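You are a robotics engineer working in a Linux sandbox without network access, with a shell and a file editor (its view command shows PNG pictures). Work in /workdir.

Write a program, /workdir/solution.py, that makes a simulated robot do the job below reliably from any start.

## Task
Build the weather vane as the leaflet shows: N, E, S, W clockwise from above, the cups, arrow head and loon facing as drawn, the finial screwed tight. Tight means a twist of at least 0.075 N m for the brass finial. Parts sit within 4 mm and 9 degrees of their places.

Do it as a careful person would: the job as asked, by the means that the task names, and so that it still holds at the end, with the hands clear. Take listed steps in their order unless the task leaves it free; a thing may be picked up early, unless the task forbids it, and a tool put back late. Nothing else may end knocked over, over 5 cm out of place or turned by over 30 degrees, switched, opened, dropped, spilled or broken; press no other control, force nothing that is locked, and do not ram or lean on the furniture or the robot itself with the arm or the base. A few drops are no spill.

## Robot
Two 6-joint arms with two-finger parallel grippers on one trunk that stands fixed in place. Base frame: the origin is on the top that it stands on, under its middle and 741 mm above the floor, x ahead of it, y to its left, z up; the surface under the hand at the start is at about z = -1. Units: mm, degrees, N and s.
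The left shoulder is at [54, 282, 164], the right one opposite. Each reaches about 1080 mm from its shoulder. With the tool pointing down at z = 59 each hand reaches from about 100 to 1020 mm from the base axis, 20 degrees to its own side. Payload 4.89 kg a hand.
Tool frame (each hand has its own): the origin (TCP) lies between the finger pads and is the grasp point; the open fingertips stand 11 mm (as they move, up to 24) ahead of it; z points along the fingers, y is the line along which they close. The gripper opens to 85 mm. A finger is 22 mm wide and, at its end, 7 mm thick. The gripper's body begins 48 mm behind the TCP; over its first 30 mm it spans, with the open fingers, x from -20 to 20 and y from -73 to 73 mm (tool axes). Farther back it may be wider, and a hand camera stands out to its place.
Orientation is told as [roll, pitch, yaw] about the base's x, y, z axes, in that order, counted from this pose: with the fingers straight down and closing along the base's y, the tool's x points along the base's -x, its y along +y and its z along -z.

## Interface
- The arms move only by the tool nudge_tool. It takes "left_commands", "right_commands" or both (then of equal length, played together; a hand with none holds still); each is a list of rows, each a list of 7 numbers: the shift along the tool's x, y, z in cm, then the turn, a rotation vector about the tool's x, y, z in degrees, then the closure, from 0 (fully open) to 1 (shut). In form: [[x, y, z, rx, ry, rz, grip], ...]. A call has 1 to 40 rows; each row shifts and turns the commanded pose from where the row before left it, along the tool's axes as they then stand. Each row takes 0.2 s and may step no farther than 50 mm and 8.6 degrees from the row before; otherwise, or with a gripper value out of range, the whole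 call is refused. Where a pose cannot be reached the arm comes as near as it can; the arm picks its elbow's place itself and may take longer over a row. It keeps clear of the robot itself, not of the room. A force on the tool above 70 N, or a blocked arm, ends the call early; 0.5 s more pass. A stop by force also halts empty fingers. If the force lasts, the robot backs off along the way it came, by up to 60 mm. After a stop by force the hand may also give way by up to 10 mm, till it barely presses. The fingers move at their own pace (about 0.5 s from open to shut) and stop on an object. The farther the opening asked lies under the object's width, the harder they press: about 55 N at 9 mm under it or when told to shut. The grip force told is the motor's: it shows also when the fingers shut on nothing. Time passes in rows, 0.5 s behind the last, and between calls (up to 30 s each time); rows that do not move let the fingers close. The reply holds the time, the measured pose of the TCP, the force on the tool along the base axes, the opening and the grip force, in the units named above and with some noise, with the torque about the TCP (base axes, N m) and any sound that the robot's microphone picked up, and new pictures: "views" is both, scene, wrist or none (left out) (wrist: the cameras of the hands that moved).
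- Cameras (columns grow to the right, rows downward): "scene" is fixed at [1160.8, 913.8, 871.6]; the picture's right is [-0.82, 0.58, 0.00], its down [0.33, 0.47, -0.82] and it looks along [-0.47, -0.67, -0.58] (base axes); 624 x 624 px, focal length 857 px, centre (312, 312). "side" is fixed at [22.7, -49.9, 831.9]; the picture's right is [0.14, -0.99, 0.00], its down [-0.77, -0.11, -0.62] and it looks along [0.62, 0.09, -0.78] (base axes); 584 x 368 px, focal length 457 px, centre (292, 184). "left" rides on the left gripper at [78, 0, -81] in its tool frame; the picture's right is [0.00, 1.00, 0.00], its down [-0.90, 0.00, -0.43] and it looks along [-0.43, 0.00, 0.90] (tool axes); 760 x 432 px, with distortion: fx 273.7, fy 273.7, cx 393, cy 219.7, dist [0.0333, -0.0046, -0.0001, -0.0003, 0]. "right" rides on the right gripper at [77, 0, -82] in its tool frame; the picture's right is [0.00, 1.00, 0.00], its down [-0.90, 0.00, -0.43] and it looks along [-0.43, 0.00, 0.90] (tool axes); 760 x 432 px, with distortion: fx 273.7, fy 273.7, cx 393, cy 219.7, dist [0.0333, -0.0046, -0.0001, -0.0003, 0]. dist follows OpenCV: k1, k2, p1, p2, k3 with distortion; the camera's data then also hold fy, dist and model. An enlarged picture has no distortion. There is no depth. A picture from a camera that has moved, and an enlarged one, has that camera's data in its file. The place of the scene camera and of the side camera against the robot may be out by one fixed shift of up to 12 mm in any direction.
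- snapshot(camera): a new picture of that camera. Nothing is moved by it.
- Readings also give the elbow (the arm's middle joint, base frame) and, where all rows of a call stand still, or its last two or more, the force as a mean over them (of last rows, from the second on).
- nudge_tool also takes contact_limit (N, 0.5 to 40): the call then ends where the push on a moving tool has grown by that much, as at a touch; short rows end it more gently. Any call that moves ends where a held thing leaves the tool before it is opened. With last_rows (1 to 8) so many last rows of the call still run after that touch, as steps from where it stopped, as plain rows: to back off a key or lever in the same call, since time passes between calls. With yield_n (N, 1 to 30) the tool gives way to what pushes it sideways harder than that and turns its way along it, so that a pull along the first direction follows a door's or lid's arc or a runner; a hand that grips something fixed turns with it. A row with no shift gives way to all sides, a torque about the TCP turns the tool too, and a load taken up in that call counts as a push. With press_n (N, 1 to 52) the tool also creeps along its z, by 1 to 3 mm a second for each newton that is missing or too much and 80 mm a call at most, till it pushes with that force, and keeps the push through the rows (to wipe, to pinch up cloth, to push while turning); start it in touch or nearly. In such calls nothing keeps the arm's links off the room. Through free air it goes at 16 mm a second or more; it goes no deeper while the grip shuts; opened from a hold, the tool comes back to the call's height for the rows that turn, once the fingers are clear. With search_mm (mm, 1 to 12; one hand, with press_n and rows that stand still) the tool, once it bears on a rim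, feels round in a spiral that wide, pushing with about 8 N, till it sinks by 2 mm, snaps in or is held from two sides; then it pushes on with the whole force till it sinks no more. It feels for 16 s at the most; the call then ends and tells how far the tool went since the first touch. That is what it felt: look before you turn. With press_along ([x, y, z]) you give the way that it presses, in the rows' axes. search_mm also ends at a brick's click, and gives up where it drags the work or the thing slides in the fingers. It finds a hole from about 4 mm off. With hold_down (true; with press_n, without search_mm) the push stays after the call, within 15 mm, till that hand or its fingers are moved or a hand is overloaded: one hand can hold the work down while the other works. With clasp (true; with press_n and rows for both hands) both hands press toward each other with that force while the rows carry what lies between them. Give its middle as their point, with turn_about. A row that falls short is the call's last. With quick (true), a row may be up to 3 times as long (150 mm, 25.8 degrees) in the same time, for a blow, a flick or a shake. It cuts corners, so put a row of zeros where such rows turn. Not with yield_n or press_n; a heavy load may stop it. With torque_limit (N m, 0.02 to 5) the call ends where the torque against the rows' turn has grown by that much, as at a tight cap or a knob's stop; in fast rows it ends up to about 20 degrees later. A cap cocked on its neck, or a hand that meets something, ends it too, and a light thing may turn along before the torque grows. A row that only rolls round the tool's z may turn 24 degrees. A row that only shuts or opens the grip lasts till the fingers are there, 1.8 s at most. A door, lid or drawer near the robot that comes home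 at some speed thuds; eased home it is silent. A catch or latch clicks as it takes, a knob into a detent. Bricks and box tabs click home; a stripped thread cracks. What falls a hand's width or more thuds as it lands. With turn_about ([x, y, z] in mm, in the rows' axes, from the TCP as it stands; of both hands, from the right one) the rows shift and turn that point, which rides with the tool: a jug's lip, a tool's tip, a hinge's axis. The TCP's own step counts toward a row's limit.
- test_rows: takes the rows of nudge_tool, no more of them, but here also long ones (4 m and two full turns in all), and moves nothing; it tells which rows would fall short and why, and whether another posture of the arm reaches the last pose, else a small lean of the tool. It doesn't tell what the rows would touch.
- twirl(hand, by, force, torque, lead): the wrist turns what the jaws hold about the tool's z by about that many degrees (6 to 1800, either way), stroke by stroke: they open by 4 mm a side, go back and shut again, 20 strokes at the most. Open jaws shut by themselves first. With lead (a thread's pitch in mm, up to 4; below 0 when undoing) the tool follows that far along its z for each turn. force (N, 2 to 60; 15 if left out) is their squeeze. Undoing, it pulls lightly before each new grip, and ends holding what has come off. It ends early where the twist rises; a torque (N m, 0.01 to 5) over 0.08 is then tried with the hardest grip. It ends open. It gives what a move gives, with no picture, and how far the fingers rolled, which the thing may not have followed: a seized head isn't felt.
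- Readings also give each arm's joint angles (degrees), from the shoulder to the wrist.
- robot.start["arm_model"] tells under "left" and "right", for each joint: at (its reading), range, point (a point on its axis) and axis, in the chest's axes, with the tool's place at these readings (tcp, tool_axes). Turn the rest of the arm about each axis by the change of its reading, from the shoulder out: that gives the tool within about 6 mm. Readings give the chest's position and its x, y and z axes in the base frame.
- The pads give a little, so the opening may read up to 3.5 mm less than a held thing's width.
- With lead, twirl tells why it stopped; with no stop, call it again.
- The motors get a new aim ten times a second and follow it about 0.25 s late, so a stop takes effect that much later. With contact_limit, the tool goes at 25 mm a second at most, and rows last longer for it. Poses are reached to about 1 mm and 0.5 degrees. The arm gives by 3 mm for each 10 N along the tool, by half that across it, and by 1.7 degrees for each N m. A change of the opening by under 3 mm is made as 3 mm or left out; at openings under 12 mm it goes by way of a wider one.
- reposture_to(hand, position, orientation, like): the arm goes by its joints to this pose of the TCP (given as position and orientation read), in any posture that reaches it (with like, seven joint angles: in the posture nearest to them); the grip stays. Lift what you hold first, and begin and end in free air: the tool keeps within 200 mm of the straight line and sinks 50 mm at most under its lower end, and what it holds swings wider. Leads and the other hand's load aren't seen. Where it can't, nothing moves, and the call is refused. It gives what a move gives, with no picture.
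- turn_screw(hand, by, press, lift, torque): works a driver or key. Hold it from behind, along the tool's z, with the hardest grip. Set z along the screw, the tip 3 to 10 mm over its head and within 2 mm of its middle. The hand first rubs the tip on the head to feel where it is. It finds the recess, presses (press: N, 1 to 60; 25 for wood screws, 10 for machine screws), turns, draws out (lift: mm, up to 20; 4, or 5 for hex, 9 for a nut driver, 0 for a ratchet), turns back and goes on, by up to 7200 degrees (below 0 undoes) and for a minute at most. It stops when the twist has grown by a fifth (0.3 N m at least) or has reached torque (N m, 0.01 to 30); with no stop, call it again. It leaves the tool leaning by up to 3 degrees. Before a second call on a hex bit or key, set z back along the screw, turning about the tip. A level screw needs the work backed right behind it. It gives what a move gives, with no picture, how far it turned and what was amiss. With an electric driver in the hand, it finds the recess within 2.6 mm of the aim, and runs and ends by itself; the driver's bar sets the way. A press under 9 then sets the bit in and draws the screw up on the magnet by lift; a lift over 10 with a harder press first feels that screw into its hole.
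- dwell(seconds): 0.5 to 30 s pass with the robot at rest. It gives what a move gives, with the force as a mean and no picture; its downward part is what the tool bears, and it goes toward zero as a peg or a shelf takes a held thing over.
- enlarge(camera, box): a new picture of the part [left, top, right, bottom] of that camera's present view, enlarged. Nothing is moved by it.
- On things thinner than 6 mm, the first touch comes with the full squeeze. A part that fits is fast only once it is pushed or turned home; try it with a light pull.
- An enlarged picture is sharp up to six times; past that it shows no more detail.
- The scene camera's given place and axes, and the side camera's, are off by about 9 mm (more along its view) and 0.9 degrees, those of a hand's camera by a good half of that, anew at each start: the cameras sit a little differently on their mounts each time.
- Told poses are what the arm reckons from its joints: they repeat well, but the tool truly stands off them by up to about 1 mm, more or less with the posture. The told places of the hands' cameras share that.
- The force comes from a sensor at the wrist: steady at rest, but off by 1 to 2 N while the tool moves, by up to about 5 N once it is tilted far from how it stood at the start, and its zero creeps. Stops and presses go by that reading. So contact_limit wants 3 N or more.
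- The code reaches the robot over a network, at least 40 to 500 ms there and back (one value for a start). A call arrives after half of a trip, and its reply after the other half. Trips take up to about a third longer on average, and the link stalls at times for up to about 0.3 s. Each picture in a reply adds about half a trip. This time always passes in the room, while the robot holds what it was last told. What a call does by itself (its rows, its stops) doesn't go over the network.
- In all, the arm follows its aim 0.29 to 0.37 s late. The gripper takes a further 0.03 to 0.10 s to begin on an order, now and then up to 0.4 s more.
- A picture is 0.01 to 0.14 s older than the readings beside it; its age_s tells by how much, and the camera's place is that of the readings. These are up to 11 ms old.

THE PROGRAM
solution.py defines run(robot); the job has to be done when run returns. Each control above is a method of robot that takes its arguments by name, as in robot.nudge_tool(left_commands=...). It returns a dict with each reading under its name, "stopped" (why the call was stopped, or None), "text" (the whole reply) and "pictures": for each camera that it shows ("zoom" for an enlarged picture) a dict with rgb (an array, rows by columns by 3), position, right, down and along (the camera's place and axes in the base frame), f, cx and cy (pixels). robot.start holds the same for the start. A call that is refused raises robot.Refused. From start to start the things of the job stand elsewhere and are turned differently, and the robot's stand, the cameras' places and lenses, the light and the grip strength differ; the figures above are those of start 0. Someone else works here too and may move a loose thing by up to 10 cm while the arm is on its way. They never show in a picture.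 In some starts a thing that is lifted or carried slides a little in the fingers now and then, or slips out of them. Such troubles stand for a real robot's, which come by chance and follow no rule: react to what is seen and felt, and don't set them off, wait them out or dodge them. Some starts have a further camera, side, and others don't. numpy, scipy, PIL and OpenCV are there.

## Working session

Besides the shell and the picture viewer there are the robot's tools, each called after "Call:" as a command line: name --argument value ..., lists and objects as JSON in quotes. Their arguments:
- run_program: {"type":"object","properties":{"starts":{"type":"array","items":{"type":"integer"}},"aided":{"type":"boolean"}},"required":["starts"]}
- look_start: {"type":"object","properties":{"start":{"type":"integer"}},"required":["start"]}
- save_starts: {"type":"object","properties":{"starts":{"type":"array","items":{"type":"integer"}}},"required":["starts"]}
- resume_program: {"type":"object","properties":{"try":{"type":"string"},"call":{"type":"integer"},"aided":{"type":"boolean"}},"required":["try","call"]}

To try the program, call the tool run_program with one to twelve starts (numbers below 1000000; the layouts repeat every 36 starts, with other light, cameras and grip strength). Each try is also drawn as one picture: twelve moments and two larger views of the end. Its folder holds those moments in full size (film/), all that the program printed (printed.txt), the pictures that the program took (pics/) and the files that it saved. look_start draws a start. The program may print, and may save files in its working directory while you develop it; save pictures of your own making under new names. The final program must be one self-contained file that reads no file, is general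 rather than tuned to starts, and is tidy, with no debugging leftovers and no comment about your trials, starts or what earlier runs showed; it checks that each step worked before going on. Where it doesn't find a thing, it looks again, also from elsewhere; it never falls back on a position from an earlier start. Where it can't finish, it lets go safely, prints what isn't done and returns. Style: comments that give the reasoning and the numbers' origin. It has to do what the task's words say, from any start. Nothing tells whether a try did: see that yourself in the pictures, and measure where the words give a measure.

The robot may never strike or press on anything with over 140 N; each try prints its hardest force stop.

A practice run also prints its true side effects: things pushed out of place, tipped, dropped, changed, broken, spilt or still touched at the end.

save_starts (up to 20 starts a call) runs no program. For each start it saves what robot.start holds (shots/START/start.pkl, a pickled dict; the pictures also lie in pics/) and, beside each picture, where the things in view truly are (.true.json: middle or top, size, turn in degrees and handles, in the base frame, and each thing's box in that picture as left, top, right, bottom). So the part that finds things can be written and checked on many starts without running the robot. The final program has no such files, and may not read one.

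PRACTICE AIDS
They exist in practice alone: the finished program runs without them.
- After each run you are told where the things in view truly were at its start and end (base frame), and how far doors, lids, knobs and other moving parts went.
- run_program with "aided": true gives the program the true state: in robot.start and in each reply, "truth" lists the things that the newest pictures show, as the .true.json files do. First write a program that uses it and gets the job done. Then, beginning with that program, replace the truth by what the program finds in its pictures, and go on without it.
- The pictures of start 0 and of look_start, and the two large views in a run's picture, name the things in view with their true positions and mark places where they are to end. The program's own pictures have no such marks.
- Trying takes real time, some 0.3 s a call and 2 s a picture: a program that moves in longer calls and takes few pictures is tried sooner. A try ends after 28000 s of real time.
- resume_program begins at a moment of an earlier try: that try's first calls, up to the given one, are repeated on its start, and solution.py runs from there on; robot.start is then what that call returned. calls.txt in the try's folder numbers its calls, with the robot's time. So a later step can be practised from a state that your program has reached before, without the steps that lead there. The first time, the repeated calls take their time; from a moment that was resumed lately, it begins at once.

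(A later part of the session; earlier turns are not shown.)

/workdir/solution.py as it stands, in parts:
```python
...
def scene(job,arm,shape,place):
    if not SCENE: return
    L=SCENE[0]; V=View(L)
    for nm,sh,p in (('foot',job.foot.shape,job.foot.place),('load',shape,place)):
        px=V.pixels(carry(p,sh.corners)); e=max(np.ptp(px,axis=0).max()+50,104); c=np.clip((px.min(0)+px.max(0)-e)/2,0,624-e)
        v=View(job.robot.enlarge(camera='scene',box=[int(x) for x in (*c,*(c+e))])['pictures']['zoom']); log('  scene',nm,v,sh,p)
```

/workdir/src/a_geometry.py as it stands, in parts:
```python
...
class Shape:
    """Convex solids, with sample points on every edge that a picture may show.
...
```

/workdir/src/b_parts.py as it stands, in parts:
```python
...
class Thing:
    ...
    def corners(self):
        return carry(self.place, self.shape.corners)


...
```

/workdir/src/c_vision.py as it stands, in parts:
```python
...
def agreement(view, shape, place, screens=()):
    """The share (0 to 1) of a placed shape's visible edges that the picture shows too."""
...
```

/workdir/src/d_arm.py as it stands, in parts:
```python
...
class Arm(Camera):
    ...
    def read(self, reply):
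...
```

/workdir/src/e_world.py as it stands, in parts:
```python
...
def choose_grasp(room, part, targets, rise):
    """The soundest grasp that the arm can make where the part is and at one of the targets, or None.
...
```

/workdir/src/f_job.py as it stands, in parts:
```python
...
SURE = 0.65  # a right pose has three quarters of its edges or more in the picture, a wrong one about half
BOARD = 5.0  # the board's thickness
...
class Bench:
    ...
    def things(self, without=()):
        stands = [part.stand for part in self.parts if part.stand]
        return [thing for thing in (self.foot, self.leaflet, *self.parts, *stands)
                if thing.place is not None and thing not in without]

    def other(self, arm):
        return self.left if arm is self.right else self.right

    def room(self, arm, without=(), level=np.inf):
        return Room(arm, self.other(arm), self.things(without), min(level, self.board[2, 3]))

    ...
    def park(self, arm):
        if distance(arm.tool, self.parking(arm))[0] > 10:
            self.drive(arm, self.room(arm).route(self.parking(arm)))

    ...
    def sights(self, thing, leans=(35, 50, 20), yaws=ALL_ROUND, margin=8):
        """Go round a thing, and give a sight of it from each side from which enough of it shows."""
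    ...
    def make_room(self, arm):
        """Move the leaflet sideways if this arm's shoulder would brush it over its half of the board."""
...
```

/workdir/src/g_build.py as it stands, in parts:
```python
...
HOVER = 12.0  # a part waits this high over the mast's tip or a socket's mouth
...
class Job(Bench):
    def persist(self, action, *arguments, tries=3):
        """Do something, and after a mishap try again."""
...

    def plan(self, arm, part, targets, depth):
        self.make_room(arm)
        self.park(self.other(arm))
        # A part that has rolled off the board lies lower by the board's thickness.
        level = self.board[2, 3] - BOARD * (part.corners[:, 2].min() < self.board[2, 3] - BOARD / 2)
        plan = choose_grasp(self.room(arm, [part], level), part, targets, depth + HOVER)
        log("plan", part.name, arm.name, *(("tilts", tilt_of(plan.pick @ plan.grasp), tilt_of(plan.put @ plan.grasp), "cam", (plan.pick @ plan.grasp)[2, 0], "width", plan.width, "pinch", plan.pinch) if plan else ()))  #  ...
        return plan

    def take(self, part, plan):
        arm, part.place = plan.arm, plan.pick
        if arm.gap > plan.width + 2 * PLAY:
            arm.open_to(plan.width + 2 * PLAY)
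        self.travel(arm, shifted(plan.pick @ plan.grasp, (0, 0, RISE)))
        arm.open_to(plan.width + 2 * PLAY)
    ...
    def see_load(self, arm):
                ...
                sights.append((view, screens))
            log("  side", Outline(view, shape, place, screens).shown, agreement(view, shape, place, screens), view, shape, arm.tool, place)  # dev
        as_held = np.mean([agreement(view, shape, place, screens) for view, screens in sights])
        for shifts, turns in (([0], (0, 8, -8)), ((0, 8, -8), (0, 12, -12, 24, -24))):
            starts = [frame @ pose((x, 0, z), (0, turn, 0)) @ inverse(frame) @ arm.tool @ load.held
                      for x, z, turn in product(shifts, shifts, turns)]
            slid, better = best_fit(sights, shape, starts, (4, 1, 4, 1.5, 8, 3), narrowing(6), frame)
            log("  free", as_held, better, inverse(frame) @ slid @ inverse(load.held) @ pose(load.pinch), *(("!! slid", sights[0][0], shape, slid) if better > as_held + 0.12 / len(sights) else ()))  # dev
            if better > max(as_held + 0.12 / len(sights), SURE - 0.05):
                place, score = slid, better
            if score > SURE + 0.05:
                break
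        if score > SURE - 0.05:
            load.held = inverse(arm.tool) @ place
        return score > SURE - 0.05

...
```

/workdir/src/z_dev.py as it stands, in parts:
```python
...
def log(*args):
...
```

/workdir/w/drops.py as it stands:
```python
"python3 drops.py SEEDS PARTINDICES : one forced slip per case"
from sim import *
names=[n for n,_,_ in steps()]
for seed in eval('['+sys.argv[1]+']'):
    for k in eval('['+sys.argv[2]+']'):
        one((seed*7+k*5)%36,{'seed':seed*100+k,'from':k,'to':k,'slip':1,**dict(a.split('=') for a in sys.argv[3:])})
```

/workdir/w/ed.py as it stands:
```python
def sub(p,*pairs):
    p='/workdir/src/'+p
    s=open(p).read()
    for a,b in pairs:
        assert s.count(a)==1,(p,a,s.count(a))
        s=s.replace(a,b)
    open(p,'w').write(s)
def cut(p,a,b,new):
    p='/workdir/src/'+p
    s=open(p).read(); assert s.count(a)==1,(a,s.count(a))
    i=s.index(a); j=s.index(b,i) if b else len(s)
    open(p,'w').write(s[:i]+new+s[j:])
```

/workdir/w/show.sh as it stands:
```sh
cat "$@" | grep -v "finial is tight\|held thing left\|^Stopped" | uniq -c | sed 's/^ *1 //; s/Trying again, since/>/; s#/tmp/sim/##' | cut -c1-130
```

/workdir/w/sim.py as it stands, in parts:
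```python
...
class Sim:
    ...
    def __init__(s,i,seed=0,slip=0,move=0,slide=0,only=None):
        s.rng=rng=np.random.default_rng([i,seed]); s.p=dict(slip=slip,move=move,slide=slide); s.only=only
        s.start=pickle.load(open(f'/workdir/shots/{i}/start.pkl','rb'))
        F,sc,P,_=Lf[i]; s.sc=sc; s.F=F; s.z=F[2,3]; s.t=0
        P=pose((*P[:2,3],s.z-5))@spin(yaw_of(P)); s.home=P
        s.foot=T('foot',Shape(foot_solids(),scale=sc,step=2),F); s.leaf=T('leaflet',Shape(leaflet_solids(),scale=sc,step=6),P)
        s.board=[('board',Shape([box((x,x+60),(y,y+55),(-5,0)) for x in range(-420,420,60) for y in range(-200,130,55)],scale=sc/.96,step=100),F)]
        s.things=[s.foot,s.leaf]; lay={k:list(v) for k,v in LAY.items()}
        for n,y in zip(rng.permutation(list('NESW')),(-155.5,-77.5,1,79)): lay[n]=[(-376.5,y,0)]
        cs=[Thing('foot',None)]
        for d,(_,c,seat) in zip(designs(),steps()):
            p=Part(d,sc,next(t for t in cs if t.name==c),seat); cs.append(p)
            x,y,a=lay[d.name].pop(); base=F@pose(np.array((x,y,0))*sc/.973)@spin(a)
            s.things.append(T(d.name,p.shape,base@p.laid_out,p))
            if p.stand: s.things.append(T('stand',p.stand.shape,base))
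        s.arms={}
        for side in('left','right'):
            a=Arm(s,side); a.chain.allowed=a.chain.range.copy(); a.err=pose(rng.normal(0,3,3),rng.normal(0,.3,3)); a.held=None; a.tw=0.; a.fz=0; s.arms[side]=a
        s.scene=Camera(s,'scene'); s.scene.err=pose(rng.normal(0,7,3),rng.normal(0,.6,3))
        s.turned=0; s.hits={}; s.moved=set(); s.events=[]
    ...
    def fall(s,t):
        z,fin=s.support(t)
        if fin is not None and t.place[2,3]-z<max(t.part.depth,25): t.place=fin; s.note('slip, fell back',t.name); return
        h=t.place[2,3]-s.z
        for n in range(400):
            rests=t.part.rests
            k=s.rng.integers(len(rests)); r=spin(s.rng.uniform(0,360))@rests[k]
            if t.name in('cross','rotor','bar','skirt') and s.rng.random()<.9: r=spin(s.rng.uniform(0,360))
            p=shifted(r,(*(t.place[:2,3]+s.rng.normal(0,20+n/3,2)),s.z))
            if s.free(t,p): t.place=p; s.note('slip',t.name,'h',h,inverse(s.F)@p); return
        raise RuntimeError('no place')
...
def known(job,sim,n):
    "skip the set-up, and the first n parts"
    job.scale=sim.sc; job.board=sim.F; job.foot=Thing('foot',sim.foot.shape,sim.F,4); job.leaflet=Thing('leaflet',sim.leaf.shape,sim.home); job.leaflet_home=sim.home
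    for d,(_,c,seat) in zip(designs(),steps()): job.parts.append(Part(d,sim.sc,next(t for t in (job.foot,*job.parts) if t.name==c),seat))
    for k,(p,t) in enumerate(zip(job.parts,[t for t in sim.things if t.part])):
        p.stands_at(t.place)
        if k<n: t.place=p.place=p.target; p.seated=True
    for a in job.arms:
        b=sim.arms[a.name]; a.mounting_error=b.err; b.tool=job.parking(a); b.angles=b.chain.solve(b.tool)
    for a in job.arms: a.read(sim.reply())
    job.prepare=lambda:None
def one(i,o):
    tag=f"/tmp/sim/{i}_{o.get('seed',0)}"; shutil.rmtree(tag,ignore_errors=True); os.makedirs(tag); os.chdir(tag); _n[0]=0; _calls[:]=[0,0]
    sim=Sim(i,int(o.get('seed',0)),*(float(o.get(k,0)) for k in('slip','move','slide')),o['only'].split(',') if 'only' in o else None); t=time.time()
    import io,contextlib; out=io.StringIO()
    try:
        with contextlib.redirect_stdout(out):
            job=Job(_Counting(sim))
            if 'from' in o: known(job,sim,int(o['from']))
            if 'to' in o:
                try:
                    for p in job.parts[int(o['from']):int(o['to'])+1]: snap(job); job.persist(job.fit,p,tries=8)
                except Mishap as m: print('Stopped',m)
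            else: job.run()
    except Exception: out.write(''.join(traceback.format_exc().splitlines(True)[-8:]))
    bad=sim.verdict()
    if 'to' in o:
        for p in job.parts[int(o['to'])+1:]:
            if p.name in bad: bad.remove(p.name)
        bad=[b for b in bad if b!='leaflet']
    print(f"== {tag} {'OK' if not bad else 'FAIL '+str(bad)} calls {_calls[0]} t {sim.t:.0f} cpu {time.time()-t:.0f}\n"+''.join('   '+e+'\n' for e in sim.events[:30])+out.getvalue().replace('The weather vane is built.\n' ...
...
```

```bash
cd /workdir/w && python3 - <<'E'
from ed import *
cut('g_build.py','    def plan(','        log("plan"','''    def plan(self, arm, part, targets, depth):
        # A part that has rolled off the board lies lower by the board's thickness.
        level = self.board[2, 3] - BOARD * (part.corners[:, 2].min() < self.board[2, 3] - BOARD / 2)

        def choose(*without):
            return choose_grasp(self.room(arm, [part, *without], level), part, targets, depth + HOVER)

        self.park(self.other(arm))
        if arm is not self.worker and not choose(self.leaflet):
            return None
        self.make_room(arm)
        self.park(self.other(arm))
        plan = choose()
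''')
sub('g_build.py',("""            if better > max(as_held + 0.12 / len(sights), SURE - 0.05):
                place, score = slid, better
""","""            from_hand = agreement(sights[0][0], shape, slid, sights[0][1])
            if better > as_held + 0.12 / len(sights) and from_hand > score - 0.02:
                place, score = slid, from_hand
"""))
s=open('sim.py').read()
s=s.replace("    job.prepare=lambda:None","    job.prepare=lambda:None; job.scene.mounting_error=sim.scene.err")
s=s.replace("k=s.rng.integers(len(rests));","k=s.rng.choice([0,s.rng.integers(1,3),s.rng.integers(len(rests))],p=[.3,.6,.1] if t.part.fold else [.4,0,.6]);")
s=s.replace("job.persist(job.fit,p,tries=8)","job.persist(job.fit,p,tries=4)")
s=s.replace("""        s.t+=.5
""","""        items+=[('hole',t.holes,t.place) for t in s.things if getattr(t,'holes',0)]
        s.t+=.5
""")
s=s.replace("            if p.stand: s.things.append","            s.things[-1].holes=d.rims and Shape([np.vstack([r-n,r+.15*n]) for r,n in d.rims],scale=sc)\n            if p.stand: s.things.append")
s=s.replace("COL={","COL={'hole':(12,8,8),")
open('sim.py','w').write(s)
E
(timeout 570 python3 drops.py 1 '*range(17)' > /tmp/d1.txt & timeout 570 python3 drops.py 2 '*range(18)' > /tmp/d2.txt; wait); sh show.sh /tmp/d1.txt /tmp/d2.txt
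```

```text
== 7_100 OK calls 43 t 66 cpu 18
   slip skirt h 81.36 (-239.5 -163.8 0.0 |0.0 0.0 50.3)
== 12_101 OK calls 41 t 66 cpu 15
   slip large ball h 30.00 (-185.3 -159.3 0.0 |0.0 0.0 90.8)
== 17_102 OK calls 55 t 78 cpu 11
   slip cross h 15.00 (-206.5 20.2 0.0 |0.0 0.0 97.3)
== 22_103 OK calls 44 t 57 cpu 8
   slip N h 70.45 (-284.8 4.4 11.9 |0.0 0.0 71.2)
== 27_104 OK calls 42 t 59 cpu 10
   slip, fell back E
== 32_105 OK calls 57 t 83 cpu 32
   slip, fell back S
== 1_106 OK calls 23 t 34 cpu 4
   slip, fell back W
== 6_107 OK calls 46 t 65 cpu 14
   slip sleeve h 78.75 (-223.0 -84.7 49.8 |180.0 0.0 -20.0)
== 11_108 OK calls 59 t 79 cpu 10
   slip rotor h 144.99 (176.1 40.1 0.0 |0.0 0.0 -62.4)
== 16_109 OK calls 60 t 96 cpu 18
   slip cup h 154.46 (99.5 -22.3 11.7 |0.0 0.0 -20.2)
== 21_110 OK calls 75 t 105 cpu 31
   slip cup h 62.54 (306.9 27.5 8.0 |-96.3 0.0 30.4)
> the cup is no longer where it was.
== 26_111 OK calls 60 t 82 cpu 13
   slip cup h 87.94 (367.9 -78.4 12.5 |0.0 0.0 174.6)
== 31_112 OK calls 57 t 78 cpu 9
   slip small ball h 15.00 (212.6 -95.3 0.0 |0.0 0.0 -10.0)
== 0_113 OK calls 59 t 80 cpu 12
   slip ring h 66.79 (258.8 -36.6 0.0 |0.0 0.0 57.8)
== 5_114 OK calls 45 t 83 cpu 24
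   slip bar h 284.59 (33.3 -107.2 0.0 |0.0 0.0 174.7)
== 10_115 OK calls 61 t 88 cpu 9
   slip loon h 68.91 (295.0 -117.0 11.6 |0.0 0.0 150.8)
== 15_116 OK calls 61 t 96 cpu 30
   slip arrow h 245.67 (137.4 -52.1 12.4 |0.0 0.0 68.8)
== 14_200 OK calls 43 t 66 cpu 16
   slip skirt h 80.57 (-267.8 -140.3 0.0 |0.0 0.0 67.7)
== 19_201 OK calls 43 t 68 cpu 12
   slip large ball h 91.93 (-208.9 -135.7 34.0 |173.9 50.6 -101.2)
== 24_202 FAIL ['cross'] calls 40 t 60 cpu 21
   slip cross h 115.27 (-151.6 59.2 67.2 |-90.0 45.0 -127.4)
   HIT right hand cross 0.81
   HIT right hand cross 1.47
   HIT right hand cross 2.70
      2 > there is no way to grasp the cross.
== 29_203 OK calls 44 t 57 cpu 8
   slip N h 73.08 (-285.0 -117.5 7.9 |97.9 0.0 25.5)
== 34_204 OK calls 46 t 65 cpu 10
   slip E h 60.77 (-299.4 -127.1 7.9 |97.9 0.0 -31.7)
== 3_205 OK calls 44 t 63 cpu 9
   slip S h 86.65 (-280.8 -15.8 11.9 |0.0 0.0 28.0)
== 8_206 OK calls 44 t 58 cpu 7
   slip W h 117.75 (-212.9 94.4 8.2 |97.9 0.0 103.8)
== 13_207 OK calls 46 t 64 cpu 10
   slip sleeve h 58.62 (-254.9 -59.4 0.0 |0.0 0.0 125.8)
== 18_208 OK calls 59 t 80 cpu 10
   slip rotor h 72.37 (186.5 28.7 0.0 |0.0 0.0 -164.0)
== 23_209 OK calls 60 t 80 cpu 9
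   slip cup h 70.06 (307.5 37.9 9.8 |-48.2 -61.1 -46.9)
== 28_210 FAIL ['cup'] calls 477 t 699 cpu 75
   slip cup h 62.19 (359.1 6.0 8.3 |-96.3 0.0 -6.1)
      2 > there is no way to bring the cup to its place.
== 33_211 FAIL ['cup'] calls 76 t 119 cpu 37
   slip cup h 142.36 (378.4 -24.4 8.0 |-96.3 0.0 -130.2)
> the fingers missed the cup.
> the cup is no longer where it was.
== 2_212 OK calls 43 t 58 cpu 9
   slip small ball h 133.49 (159.0 -34.8 20.4 |134.2 57.0 -24.5)
== 7_213 FAIL ['ring'] calls 208 t 309 cpu 239
   slip, fell back ring
      2 > there is no way to grasp the ring.
== 12_214 OK calls 43 t 65 cpu 13
   slip bar h 105.00 (16.7 -135.9 0.0 |0.0 0.0 -150.8)
```

```bash
cd /workdir && wc -l src/*.py && cat src/a_geometry.py src/b_parts.py
```

```text
   177 src/a_geometry.py
   209 src/b_parts.py
   263 src/c_vision.py
   234 src/d_arm.py
   192 src/e_world.py
   423 src/f_job.py
   371 src/g_build.py
    75 src/z_dev.py
  1944 total
from dataclasses import dataclass
from functools import cached_property, lru_cache, reduce
from itertools import chain, islice, product, takewhile

import cv2
import numpy as np
from scipy.optimize import linear_sum_assignment
from scipy.spatial import ConvexHull, cKDTree
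from scipy.spatial.distance import cdist
from scipy.spatial.transform import Rotation

UP = np.array([0.0, 0.0, 1.0])


# ------------------------------------------------------------------------------------------------
# Poses: 4 x 4 matrices, in mm and degrees
# ------------------------------------------------------------------------------------------------

def pose(position=(0, 0, 0), turn=(0, 0, 0)):
    """A pose from a position and a rotation vector."""
    matrix = np.eye(4)
    matrix[:3, :3] = cv2.Rodrigues(np.radians(np.asarray(turn, float)))[0]
    matrix[:3, 3] = position
    return matrix


def spin(yaw):
    return pose(turn=(0, 0, yaw))


def shifted(matrix, by):
    """The same pose, moved along the base's axes."""
    return pose(by) @ matrix


def inverse(matrix):
    return np.linalg.inv(matrix)


def carry(matrix, points):
    return np.asarray(points, float) @ matrix[:3, :3].T + matrix[:3, 3]


def turn_of(matrix):
    return Rotation.from_matrix(matrix[:3, :3]).as_rotvec(degrees=True)


def yaw_of(matrix):
    return np.degrees(np.arctan2(matrix[1, 0], matrix[0, 0]))


def angle_between(a, b):
    return np.degrees(np.arctan2(np.linalg.norm(np.cross(a, b)), np.dot(a, b)))


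def unit(vector):
    return vector / np.linalg.norm(vector)


def wrap(angle, period=360.0):
    return (angle + period / 2) % period - period / 2


# ------------------------------------------------------------------------------------------------
# Shapes: unions of convex solids, each given by its corner points
# ------------------------------------------------------------------------------------------------

def box(x, y, z):
    """Each extent is a (from, to) pair, or a width about zero."""
    x, y, z = [(-e / 2, e / 2) if np.isscalar(e) else e for e in (x, y, z)]
    return np.array([(a, b, c) for a in x for b in y for c in z], float)


def circle(radius, z, sides=36):
    angle = np.arange(sides) * 2 * np.pi / sides
    return np.column_stack([radius * np.cos(angle), radius * np.sin(angle), np.full(sides, z)])


def square(side, z):
    return np.array([(a * side / 2, b * side / 2, z) for a, b in ((1, 1), (-1, 1), (-1, -1), (1, -1))])


def turned(*profile, sides=36):
    """A solid of revolution about z, from (radius, height) pairs."""
    return np.vstack([circle(radius, z, sides) for radius, z in profile])


def plate(outline, thickness):
    """An upright plate from its (x, z) outline."""
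    return np.array([(x, y, z) for x, z in outline for y in (-thickness / 2, thickness / 2)], float)


class Shape:
    """Convex solids, with sample points on every edge that a picture may show.

    `rims` are the outlines of holes, as (points, normal of the face that they lie on).
    """

    def __init__(self, solids, rims=(), scale=1.0, step=1.5):
        self.solids = [np.asarray(solid) * scale for solid in solids]
        self.planes, edges = [], []
        for solid in self.solids:
            hull = ConvexHull(solid)
            self.planes.append(np.unique(hull.equations.round(5), axis=0))
            for face, (corners, others) in enumerate(zip(hull.simplices, hull.neighbors)):
                for k, other in enumerate(others):
                    n1, n2 = hull.equations[face, :3], hull.equations[other, :3]
                    if other > face and n1 @ n2 < 0.9999:
                        edges.append((*solid[np.delete(corners, k)], n1, n2, 0))
        for points, normal in rims:
            points = np.asarray(points) * scale
            edges += [(a, b, normal, normal, 1) for a, b in zip(points, np.roll(points, 1, 0))]
        a, b, n1, n2, rim = (np.array(column, float) for column in zip(*edges))
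        length = np.linalg.norm(b - a, axis=1)
        count = np.maximum(1, np.round(length / step)).astype(int)
        edge = np.repeat(np.arange(len(a)), count)
        along = (np.concatenate([np.arange(n) for n in count]) + 0.5) / count[edge]
        points = a[edge] + along[:, None] * (b - a)[edge]
        n1, n2, rim = n1[edge], n2[edge], rim[edge] > 0
        # Where solids overlap, an edge is real only if one or three of the four quarters round it
        # are filled; with two it lies in a flat face, with four it is buried.
        sharp = ((n1 * n2).sum(1) < 0.93) & ~rim
        out, across = n1 + n2, n1 - n2
        out /= np.linalg.norm(out, axis=1, keepdims=True)
        across /= np.linalg.norm(across, axis=1, keepdims=True) + 1e-9
        filled = sum(self.depth(points + 0.1 * way) > 0 for way in (out, -out, across, -across))
        keep = ~sharp | (filled % 2 == 1)
        self.points, self.n1, self.n2 = points[keep], n1[keep], n2[keep]
        self.tangents = ((b - a) / length[:, None])[edge][keep]
        self.lengths = (length / count)[edge][keep]
        self.sharp = (sharp | rim)[keep]
        self.corners = np.vstack(self.solids)
        self.middle = (self.corners.min(0) + self.corners.max(0)) / 2
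        self.radius = np.linalg.norm(self.corners - self.middle, axis=1).max()

    @cached_property
    def skin(self):
        """Points all over the solids' faces, one for each 2 mm cube."""
        points = [self.points]
        for solid in self.solids:
            for triangle in solid[ConvexHull(solid).simplices]:
                n = int(np.ptp(triangle, axis=0).max() / 4) + 1
                shares = [(i, j, n - i - j) for i in range(n + 1) for j in range(n + 1 - i)]
                points.append(np.array(shares) @ triangle / n)
        points = np.vstack(points)
        return points[np.unique((points / 2).round(), axis=0, return_index=True)[1]]

    def lying(self, side):
        """Its pose on the level 0 with this direction pointing down, and its middle over the origin."""
        axis = np.cross(UP, side) + (0, 1e-9, 0)
        axes = pose(turn=unit(axis) * angle_between(side, -UP))
        return shifted(axes, -np.r_[carry(axes, self.middle)[:2], carry(axes, self.corners)[:, 2].min()])

    def stable_sides(self):
        """The directions of the hull's faces on which it can rest, those that bring its weight lowest first."""
        planes, weight = ConvexHull(self.corners).equations, self.skin.mean(0)
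        heights = -(planes[:, :3] @ weight + planes[:, 3])
        plumb = weight + planes[:, :3] * heights[:, None]
        is_inside = (plumb @ planes[:, :3].T + planes[:, 3]).max(1) < 0.05
        return [planes[k, :3] for k in heights.argsort() if is_inside[k]]

    def depth(self, points):
        """How far inside the shape each point lies; outside, minus a lower bound of its distance."""
        return -np.min([(points @ p[:, :3].T + p[:, 3]).max(1) for p in self.planes], axis=0)

    def hides(self, points, eye):
        """Which of the points the shape hides from the eye (all in the shape's frame)."""
        hidden = np.zeros(len(points), bool)
        for planes in self.planes:
            at_point = points @ planes[:, :3].T + planes[:, 3] + 0.08
            at_eye = planes[:, :3] @ eye + planes[:, 3] + 0.08
            with np.errstate(divide="ignore", invalid="ignore"):
                cut = at_point / (at_point - at_eye)
            enter = np.where(at_point > at_eye, cut, 0).max(1)
            leave = np.where(at_point < at_eye, cut, 1).min(1)
            hidden |= enter < leave
        return hidden


# ------------------------------------------------------------------------------------------------
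# The kit, as measured in enlarged pictures. All of it is larger or smaller by one factor, which
# the foot gives. A part's origin is where it bears on the part below.
# ------------------------------------------------------------------------------------------------

X_AXIS, Y_AXIS = np.eye(3)[:2]
MAST_TOP = 233.0
SOCKET = 14.0  # height of the arms' sockets and of the wooden holders
PEG = 12.5  # length of the square pegs that go into them
CARD, LEAN = 312.0, pose(turn=(-30, 0, 0))  # the leaflet's height and slant


@dataclass
class Design:
    name: str
    solids: list
    rims: list
    fold: int  # in how many turns about z it looks the same; 0 for a round part
    pinches: list  # where the pads may hold it, the best first: (centre, closing direction, width)
    stand: tuple = None  # what it is laid out on, as (solid, height)
    length: float = 0.0  # of a part whose two ends are alike


def foot_solids():
    bolt = carry(spin(30), turned((4.8, 7.4), (4.8, 12), sides=6))
    return [np.vstack([square(126, 0), box(130, 130, (2, 7.4))]),
            turned((40.2, 7.4), (30, 14)), turned((30, 14), (27, 22)),
            turned((9.9, 22), (9.9, 75), (6.6, 79.5)),
            np.vstack([box(13.8, 13.8, (79.5, 88)), square(10.4, 94)]),
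            turned((4.5, 94), (4.5, 222.5), (4.1, 224), (4.1, 231), (3, MAST_TOP), sides=18),
            *(bolt + corner for corner in square(100, 0))]


def leaflet_solids():
    """A card that leans back by 30 degrees from its lower edge, and the flap that it stands on."""
    return [carry(LEAN, box(436, (0, 2), (0, CARD))), box(436, (2, 150), (0, 2))]


def tube(name, radius, height):
    solid = turned((radius, 0), (radius, height - 0.6), (radius - 0.6, height))
    holds = np.arange(height - min(height / 2, 11), 0, -14)
    return Design(name, [solid], [(circle(5, height), UP), (circle(5, 0), -UP)], 0,
                  [((0, 0, z), Y_AXIS, 2 * radius) for z in holds], length=height)


def ball(name, radius, height, bore):
    angle = np.linspace(-1, 1, 13) * np.arcsin(height / 2 / radius)
    solid = turned(*zip(radius * np.cos(angle), height / 2 + radius * np.sin(angle)))
    return Design(name, [solid], [(circle(bore, height), UP), (circle(bore, 0), -UP)], 0,
                  [((0, 0, height / 2), Y_AXIS, 2 * radius)], length=height)


def spider(name, count, length, hub, bore, pinches):
    """A hub with arms that end in sockets."""
    solids, rims = [hub], [(bore, UP)]
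    for arm in (spin(360 * k / count) for k in range(count)):
        solids += [carry(arm, box((length - 9, length + 9), 18, (0, SOCKET))),
                   carry(arm, box((10, length - 9), 7.8, (0, 8)))]
        rims.append((carry(arm, square(12.4, SOCKET) + (length, 0, 0)), UP))
    return Design(name, solids, rims, count, pinches)


def pegged(name, solids, fold, pinches, rims=()):
    """An ornament on a collar and a square peg. Lying flat, it can be taken by these too."""
    peg = np.vstack([box(10, 10, (1 - PEG, 0)), square(8, -PEG)])
    pinches = [*pinches, ((0, 6, 2), X_AXIS, 16), ((0, -6, 2), X_AXIS, 16), ((0, 0, -8), X_AXIS, 10)]
    return Design(name, [peg, box(16, 16, (0, 4)), *solids], list(rims), fold, pinches,
                  (box(18.8, 18.8, (0, SOCKET + 0.2)), SOCKET + 0.2))


def letter(name, *lines):
    """Strokes of 5.2 x 6 mm with eight-sided ends, on a bar."""
    end = carry(spin(22.5), circle(2.8, 0, 8))[:, :2]
    strokes = [plate(np.vstack([end + a, end + b]), 6) for line in lines for a, b in zip(line, line[1:])]
    return pegged(name, [box(30, 6, (4, 7)), box(16, 6, (7, 9.2)), *strokes], 2 if name == "W" else 1,
                  [((0, 0, 24), Y_AXIS, 6), ((0, 0, 5.5), X_AXIS, 30)])


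def cup():
    angle = np.radians(np.arange(0, 90, 12))
    mouth = pose((0, 4, 23), (90, 0, 0))  # the dome points along -y
    return pegged("cup", [carry(mouth, turned(*zip(17 * np.cos(angle), 17 * np.sin(angle)))),
                          box(12, 4, (4, 8))],
                  1, [((0, -4.5, 21), Y_AXIS, 17), ((0, 2, 23), X_AXIS, 34)],
                  [(carry(mouth, circle(15.4, 0)), Y_AXIS)])


def designs():
    hub = turned((12, 0), (12, 21.4), (11.4, 22))
    ring = tube("ring", 11, 8)
    ring.stand = turned((8, 0), (8, 8)), 8.0
    low, mid, top = 11.6, 24.6, 37.6
    loon = [[(-57.7, 16.9), (-39.7, 4), (29.9, 4), (38.8, 11.9), (33.3, 22.8), (5, 30.4), (-24.7, 28.8)],
            [(20.9, 24.8), (34.5, 22), (33.2, 42.7), (20.3, 43.3)],
            [(33.2, 42.7), (20.3, 43.3), (18.2, 46.7), (21, 54.5), (29.7, 57.5), (60.7, 47.7)]]
    return [
        Design("skirt", [turned((28, 0), (28, 1.8), (15, 9)), turned((15, 9), (15, 20))],
               [(circle(10.4, 20), UP), (circle(10.4, 0), -UP)], 0, [((0, 0, 16), Y_AXIS, 30)]),
        ball("large ball", 24, 38, 10.4),
        # The arms stand on the hub's flats, so the pads take it by two corners.
        spider("cross", 4, 80, box(32, 32, (0, 14)), square(14.3, 14),
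               [((0, 0, 8), unit(X_AXIS + Y_AXIS), 45.2)]),
        letter("N", [(-11, low), (-11, top), (11, low), (11, top)]),
        letter("E", [(10, low), (-10, low), (-10, top), (10, top)], [(-10, mid), (5.7, mid)]),
        letter("S", [(10, top), (-6, top), (-10, top - 6.4), (-6, mid + 0.5), (6, mid - 0.5),
                     (10, low + 6.4), (6, low), (-10, low)]),
        letter("W", [(-14.3, top), (-7.7, low), (0, 31), (7.7, low), (14.3, top)]),
        tube("sleeve", 11, 50),
        spider("rotor", 3, 60, hub, circle(5, 22), [((0, 0, 16), Y_AXIS, 24), ((0, 0, 16), X_AXIS, 24)]),
        cup(), cup(), cup(),
        ball("small ball", 16, 25.8, 5),
        ring,
        spider("bar", 2, 90, hub, circle(5, 22), [((0, 0, 12), Y_AXIS, 24), ((0, 0, 17), X_AXIS, 24)]),
        pegged("loon", [plate(outline, 5) for outline in loon], 1, [((0, 0, 18), Y_AXIS, 5)]),
        pegged("arrow", [plate([(-14, 4), (-14, 33.6), (40, 19)], 6), box(12, 5.6, (4, 12))], 1,
               [((0, 0, 19), Y_AXIS, 6), ((13, 0, 19), X_AXIS, 54)]),
        Design("finial", [turned((12.2, 0), (12.2, 11.2)), turned((11, 11.2), (5, 15.3)),
                          turned((5, 15.3), (7, 21.2), (1.2, 35))], [], 0,
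               [((0, 0, 5.6), Y_AXIS, 24.4)]),
    ]


def steps():
    """The leaflet's steps in their order: (part, the part that carries it, its place on that).

    The foot's x is east and its y north. A ring of arms is turned as drawn, and so is what stands
    on it: the letters read outwards, the cups' domes lead clockwise, loon and arrow face one way.
    """
    def on_mast(name, z, yaw=0):
        return name, "foot", pose((0, 0, z)) @ spin(yaw)

    def on_arm(name, carrier, length, bearing, yaw=0):
        return name, carrier, spin(bearing) @ pose((length, 0, SOCKET)) @ spin(yaw)

    return [on_mast("skirt", 22), on_mast("large ball", 42), on_mast("cross", 80),
            *(on_arm(name, "cross", 80, bearing) for name, bearing in zip("NESW", (90, 0, -90, 180))),
            on_mast("sleeve", 94), on_mast("rotor", 144, -90),
            *(on_arm("cup", "rotor", 60, bearing) for bearing in (0, 120, -120)),
            on_mast("small ball", 166), on_mast("ring", 192), on_mast("bar", 200),
            on_arm("loon", "bar", 90, 180, 180), on_arm("arrow", "bar", 90, 0),
            on_mast("finial", 224)]


class Thing:
    """Something on the table: its shape, and its place as last seen (None while that is unknown)."""

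    def __init__(self, name, shape, place=None, fold=1, carrier=None):
        self.name, self.shape, self.place, self.fold, self.carrier = name, shape, place, fold, carrier

    @property
    def middle(self):
        return carry(self.place, self.shape.middle)

    @property
    def corners(self):
        return carry(self.place, self.shape.corners)


def is_upright(place):
    return angle_between(place[:3, 2], UP) < 25


class Part(Thing):
    def __init__(self, design, scale, carrier, seat):
        super().__init__(design.name, Shape(design.solids, design.rims, scale), None, design.fold, carrier)
        self.seat = shifted(seat, (scale - 1) * seat[:3, 3])
        # How far it slides down the mast, or into its socket
        self.depth = scale * (MAST_TOP - seat[2, 3] if carrier.name == "foot" else PEG)
        self.pinches = [(np.multiply(centre, scale), way, width * scale) for centre, way, width in design.pinches]
        self.flips = [np.eye(4)] + [pose((0, 0, design.length * scale), (0, 180, 0))] * (design.length > 0)
        self.stand, self.laid_out = None, np.eye(4)
        if design.stand:
            solid, height = design.stand
            self.stand, self.laid_out = Thing("stand", Shape([solid], scale=scale)), pose((0, 0, height * scale))
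        self.rests = self.lying([-UP, *self.shape.stable_sides()])
        self.last_seen = None
        self.seated = False

    @property
    def target(self):
        return self.carrier.place @ self.seat

    def lying(self, sides):
        """Its poses on the table with these sides down, leaving out those within 15 degrees of another."""
        kept = []
        for side in sides:
            if not kept or (np.array(self.lookalikes(np.eye(4)))[:, :3, :3] @ side @ np.transpose(kept)).max() < 0.966:
                kept.append(side)
        return [self.shape.lying(side) for side in kept]

    def is_over_target(self, place):
        x, y, z = (place - self.target)[:3, 3]
        return is_upright(place) and np.hypot(x, y) < 6 and z > -6

    def footing(self, place):
        """The stand that hides its lower end where it is laid out, as a list of (shape, pose)."""
        return [(self.stand.shape, place @ inverse(self.laid_out))] if self.stand and is_upright(place) else []

    def stands_at(self, place):
        self.place = self.last_seen = place
        if self.footing(place) and self.stand.place is None:
            self.stand.place = place @ inverse(self.laid_out)

    def lookalikes(self, place):
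        """The poses, turned about its own z, that are the same as this one to look at."""
        count = self.fold or 24
        return [place @ spin(360 * k / count) for k in range(count)]
```

```bash
cd /workdir && cat src/c_vision.py
```

```text
# ------------------------------------------------------------------------------------------------
# Seeing: a shape's edges are fitted to the edges in enlarged pictures
# ------------------------------------------------------------------------------------------------

def camera_pose(picture):
    """The told pose of a picture's camera: its axes are right, down and along."""
    axes = np.column_stack([picture["right"], picture["down"], picture["along"]])
    matrix = pose(picture["position"])
    matrix[:3, :3] = Rotation.from_matrix(axes).as_matrix()
    return matrix


class View:
    """An enlarged picture (these have no distortion) and the pose of its camera.

    Edges count as matching if they lie within `slack` mm of where they are expected.
    """

    def __init__(self, picture, mounting_error=np.eye(4), slack=0.45):
        self.slack = slack
        self.rgb = np.asarray(picture["rgb"])
        self.told = camera_pose(picture)
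        self.camera = self.told @ mounting_error
        self.focal = float(picture["f"])
        self.centre = np.array([picture["cx"], picture["cy"]], float) - 0.5
        self.size = np.array(self.rgb.shape[1::-1])
        self._edges = {}

    def pixels(self, points, camera=None):
        local = carry(inverse(self.camera if camera is None else camera), points)
        return self.centre + self.focal * local[..., :2] / np.maximum(local[..., 2:], 1.0)

    def covered(self, shapes):
        """The mask of the pixels that these (shape, pose) pairs cover."""
        mask = np.zeros(self.size[::-1], np.uint8)
        for shape, place in shapes:
            for solid in shape.solids:
                corners = np.clip(self.pixels(carry(place, solid)), -1e4, 1e4).astype(np.int32)
                cv2.fillConvexPoly(mask, cv2.convexHull(corners), 1)
        return mask

    def px_per_mm(self, point):
        return self.focal / max(carry(inverse(self.camera), point)[2], 1.0)

    def edges(self, blur):
        """Colour gradient as strength * (cos, sin) of twice its angle, so that its sign drops out."""
        if blur not in self._edges:
            # The root lifts the faint edges between the faces of black parts.
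            image = cv2.GaussianBlur(np.sqrt(self.rgb.astype(np.float32) * 255 + 1000), (0, 0), blur)
            gx, gy = (cv2.Sobel(image, -1, *order, scale=blur / 8) for order in ((1, 0), (0, 1)))
            xx, yy, xy = (gx * gx).sum(2), (gy * gy).sum(2), (gx * gy).sum(2)
            self._edges[blur] = np.dstack([xx - yy, 2 * xy]) / np.sqrt(xx + yy + 1e-3)[..., None]
        return self._edges[blur]


class Outline:
    """The edge points of a placed shape that a view shows, with their pixels and edge normals.

    `screens` are the (shape, pose) pairs of other things that may stand in front of it.
    """

    def __init__(self, view, shape, place, screens=(), camera=None, most=500, framed=True):
        camera = view.camera if camera is None else camera
        eye = carry(inverse(place), camera[:3, 3])
        front1 = ((eye - shape.points) * shape.n1).sum(1) > 0
        front2 = ((eye - shape.points) * shape.n2).sum(1) > 0
        index = np.flatnonzero((front1 != front2) | (shape.sharp & front1))
        stride = 1 + len(index) // most
        index = index[::stride]
        index = index[~shape.hides(shape.points[index], eye)]
        whole = max(len(index), 1)
        world = carry(place, shape.points[index])
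        pixels = view.pixels(world, camera)
        shown = ((pixels > 3) & (pixels < view.size - 4)).all(1) | (not framed)
        for screen, where in screens:
            local = inverse(where)
            shown[shown] = ~screen.hides(carry(local, world[shown]), carry(local, camera[:3, 3]))
        index, world, self.pixels = index[shown], world[shown], pixels[shown]
        run = view.pixels(world + shape.tangents[index] @ place[:3, :3].T, camera) - self.pixels
        stretch = np.linalg.norm(run, axis=1) + 1e-9
        self.points = shape.points[index]
        self.normals = run[:, ::-1] * (1, -1) / stretch[:, None]
        self.doubled = np.column_stack([self.normals[:, 0] ** 2 - self.normals[:, 1] ** 2,
                                        2 * self.normals[:, 0] * self.normals[:, 1]])
        # An edge between two visible faces may have no contrast, so it counts half.
        self.weights = shape.lengths[index] * stretch * np.where(front1[index] == front2[index], 0.5, 1)
        self.length = stride * self.weights.sum() / view.px_per_mm(carry(place, shape.middle))
        self.weights /= self.weights.mean() if len(index) else 1
        self.shown = len(index) / whole

    def profiles(self, view, offsets, blur):
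        """Edge strength across each point, at these pixel offsets along its normal."""
        if not len(self.pixels):
            return np.zeros((0, len(offsets)))
        at = (self.pixels[:, None] + offsets[:, None] * self.normals[:, None]).astype(np.float32)
        sampled = cv2.remap(view.edges(blur), at[..., 0], at[..., 1], cv2.INTER_LINEAR)
        return np.maximum((sampled * self.doubled[:, None]).sum(2), 0)


EDGE = 4.0  # strength that counts as half an edge: grain and wood give under 2, outlines 10 to 40


def adjust(sights, start, spread, reaches):
    """Fit numbers on which poses depend, so that the shapes' edges fall on those in the pictures.

    A sight is (view, shape, screens, poses), where poses(numbers) gives the shape's pose and the
    camera's. `spread` tells how far each number may be from its start, and `reaches` how far
    (mm) edges are sought in each round.
    """
    start, spread = np.asarray(start, float), np.asarray(spread, float)
    numbers = start.copy()
    for reach in reaches:
        found = []
        for view, shape, screens, poses in sights:
            place, camera = poses(numbers)
            outline = Outline(view, shape, place, screens, camera)
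            zoom = view.px_per_mm(carry(place, shape.middle))
            span = int(np.clip(2 * max(reach, view.slack / 2) * zoom, 4, 90))
            profile = outline.profiles(view, np.arange(-span, span + 1.0), 2 if span > 16 else 1)
            before, mid, after = profile[:, :-2], profile[:, 1:-1], profile[:, 2:]
            peak = (mid >= before) & (mid > after)
            offset = np.arange(1 - span, span) + np.where(
                peak, (after - before) / (2 * (2 * mid - before - after) + 1e-6), 0)
            strength = peak * mid ** 2 / (mid ** 2 + EDGE ** 2) * np.minimum(mid / 25, 1) ** 0.3
            found.append((view, poses, outline, offset, strength, zoom))
        for width in (reach, reach * 0.7, reach * 0.5):
            normal, pull = np.diag(1 / spread ** 2), (start - numbers) / spread ** 2
            for view, poses, outline, offset, strength, zoom in found:
                def across(trial):
                    place, camera = poses(trial)
                    moved = view.pixels(carry(place, outline.points), camera) - outline.pixels
                    return (moved * outline.normals).sum(1)

                now = across(numbers)
                slopes = np.column_stack([(across(numbers + 0.01 * way) - now) / 0.01
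                                          for way in np.diag(spread)]) / spread
                sigma = max(width * zoom, view.slack / 3 * zoom, 1.0)
                liking = strength * np.exp(-0.5 * ((offset - now[:, None]) / sigma) ** 2)
                best = np.arange(len(now)), liking.argmax(1)
                # Neighbouring points share their errors, hence the generous 2 px of noise each.
                weight = outline.weights * liking[best] / (4 + sigma ** 2)
                normal += slopes.T @ (slopes * weight[:, None])
                pull += slopes.T @ (weight * (offset[best] - now))
            numbers += np.linalg.solve(normal, pull)
    return numbers


def agreement(view, shape, place, screens=()):
    """The share (0 to 1) of a placed shape's visible edges that the picture shows too."""
    outline = Outline(view, shape, place, screens)
    if outline.shown < 0.15:
        return 0.0
    slack = max(view.slack * view.px_per_mm(carry(place, shape.middle)), 1.0)
    strength = outline.profiles(view, np.linspace(-slack, slack, 7), 1).max(1)
    return float(np.average(strength ** 2 / (strength ** 2 + EDGE ** 2), weights=outline.weights))


def narrowing(first, last=0.3):
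    """Reaches that shrink from round to round."""
    return [reach for reach in (15, 12, 10, 8, 6, 4, 3, 2, 1, 0.5, 0.3) if last <= reach <= first]


def refine(sights, shape, place, spread, reaches=narrowing(2), frame=None):
    """The best pose near `place`, and its agreement. Here a sight is (view, screens).

    `spread` holds three shifts and three turns in `frame` (else: the base's axes at the place).
    """
    frame = pose(place[:3, 3]) if frame is None else frame
    local = inverse(frame) @ place

    def moved(numbers):
        return frame @ pose(numbers[:3], numbers[3:]) @ local

    place = moved(adjust([(view, shape, screens, lambda numbers, view=view: (moved(numbers), view.camera))
                          for view, screens in sights], np.zeros(6), np.maximum(spread, 1e-3), reaches))
    return place, np.mean([agreement(view, shape, place, screens) for view, screens in sights])


def evidence(sights, shape, place, score):
    """How many mm of edge a pose explains beyond chance. Agreement alone would favour poses that show few edges."""
    if place is None:
        return -np.inf
    return (score - 0.35) * sum(Outline(view, shape, place, screens).length for view, screens in sights)


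def best_fit(sights, shape, places, spread, reaches=narrowing(2), frame=None):
    return max((refine(sights, shape, place, spread, reaches, frame) for place in places),
               key=lambda fit: evidence(sights, shape, *fit), default=(None, 0.0))


def candidates(view, shape, rests, spots, known=(), tolerance=2.5, most=3, apart=180):
    """The poses that fit best of all (rest pose, shifted to one of the spots), best first.

    The picture's edges are sorted into eight directions and widened by the tolerance (mm), so
    that a coarse grid of spots and turns is enough. What belongs to the `known` (shape, pose)
    pairs, or lies outside the picture, counts as a poor match. The poses found lie 15 mm, or
    `apart` degrees, from one another.
    """
    middles = view.pixels(spots + carry(rests[0], shape.middle))
    spots = spots[((middles > 0) & (middles < view.size)).all(1)]
    if not len(spots):
        return []
    edges = view.edges(1)
    strength = np.linalg.norm(edges, axis=2) + 1e-6
    disc = cv2.getStructuringElement(
        cv2.MORPH_ELLIPSE, (2 * int(tolerance * view.px_per_mm(spots.mean(0)) + 0.5) + 1,) * 2)
    taken = cv2.dilate(view.covered(known), disc) > 0
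    maps = np.full((8, view.size[1] + 2, view.size[0] + 2), 0.3, np.float32)
    for k, way in enumerate(circle(1, 0, 8)[:, :2].astype(np.float32)):
        match = np.maximum(edges @ way / strength, 0) ** 2 * strength ** 2 / (strength ** 2 + 4 * EDGE ** 2)
        match[taken] = 0
        maps[k, 1:-1, 1:-1] = np.maximum(0.7 * cv2.dilate(match, disc) + 0.3 * match, 0.3 * taken)
    to_camera = inverse(view.camera)
    # Within a cell of 150 mm a shape shows much the same edges.
    cell = np.unique((spots - spots.min(0))[:, :2] // 150, axis=0, return_inverse=True)[1].ravel()
    scores = np.zeros((len(rests), len(spots)), np.float32)
    for inside in (np.flatnonzero(cell == k) for k in range(cell.max() + 1)):
        centre = spots[inside].mean(0)
        shifts = ((spots[inside] - centre) @ to_camera[:3, :3].T).astype(np.float32)
        for turn, rest in enumerate(rests):
            outline = Outline(view, shape, shifted(rest, centre), most=120, framed=False)
            local = carry(to_camera @ shifted(rest, centre), outline.points).astype(np.float32)
            x, y, z = (local[:, k] + shifts[:, k, None] for k in range(3))
            column, row = (np.clip(view.focal * a / z + view.centre[k] + 1.5, 0, view.size[k] + 1).astype(int)
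                           for k, a in enumerate((x, y)))
            way = np.round(np.arctan2(*outline.doubled.T[::-1]) * 4 / np.pi).astype(int) % 8
            scores[turn, inside] = maps[way, row, column] @ outline.weights / max(len(way), 1)
    found, axes = [], np.array(rests)[:, :3, :3]
    for _ in range(most):
        turn, spot = np.unravel_index(scores.argmax(), scores.shape)
        found.append((scores[turn, spot], shifted(rests[turn], spots[spot])))
        alike = (axes * axes[turn]).sum((1, 2)) > 2 * np.cos(np.radians(apart)) + 0.999
        scores[np.ix_(alike, np.linalg.norm(spots - spots[spot], axis=1) < 15)] = 0
    return found


def strangers(view, centre, reach, known):
    """Spots on the table's level where something stands out that isn't among the known (shape, pose) pairs."""
    offsets = np.arange(-reach, reach + 1, 1.5)
    spots = centre + np.stack(np.broadcast_arrays(offsets, offsets[:, None], 0), -1)
    columns, rows = np.moveaxis(view.pixels(spots).astype(np.float32), -1, 0)
    from_above = cv2.remap(view.rgb, columns, rows, cv2.INTER_LINEAR, borderMode=cv2.BORDER_REPLICATE)
    hidden = cv2.remap(view.covered(known), columns, rows, cv2.INTER_NEAREST, borderValue=1)
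    # A median over 100 mm keeps the board's long edges and loses the parts. The wood's grain differs
    # from it by under 30 levels, and a thing's shadow reaches some 7 mm beyond it.
    contrast = np.linalg.norm(from_above.astype(float) - cv2.medianBlur(from_above, 69), axis=2)
    is_odd = (contrast > 35) & (cv2.dilate(hidden, np.ones((9, 9))) == 0)
    _, _, stats, middles = cv2.connectedComponentsWithStats(
        cv2.morphologyEx(is_odd.astype(np.uint8), cv2.MORPH_OPEN, np.ones((3, 3))))
    areas = stats[1:, cv2.CC_STAT_AREA] * 1.5 ** 2
    return [spots[round(row), round(column)] for column, row in middles[1:][areas > 100]]


def turns_of(shape, rest, fold, tolerance=2.5):
    """A rest pose turned about the vertical, in steps that move no point by over twice the tolerance."""
    fold = fold if abs(rest[2, 2]) > 0.99 else 1
    if fold == 0:
        return [rest]
    radius = np.linalg.norm(carry(rest, shape.corners)[:, :2], axis=1).max()
    count = int(np.ceil(np.pi * radius / tolerance / fold))
    return [spin(360 * k / fold / count) @ rest for k in range(count)]
```

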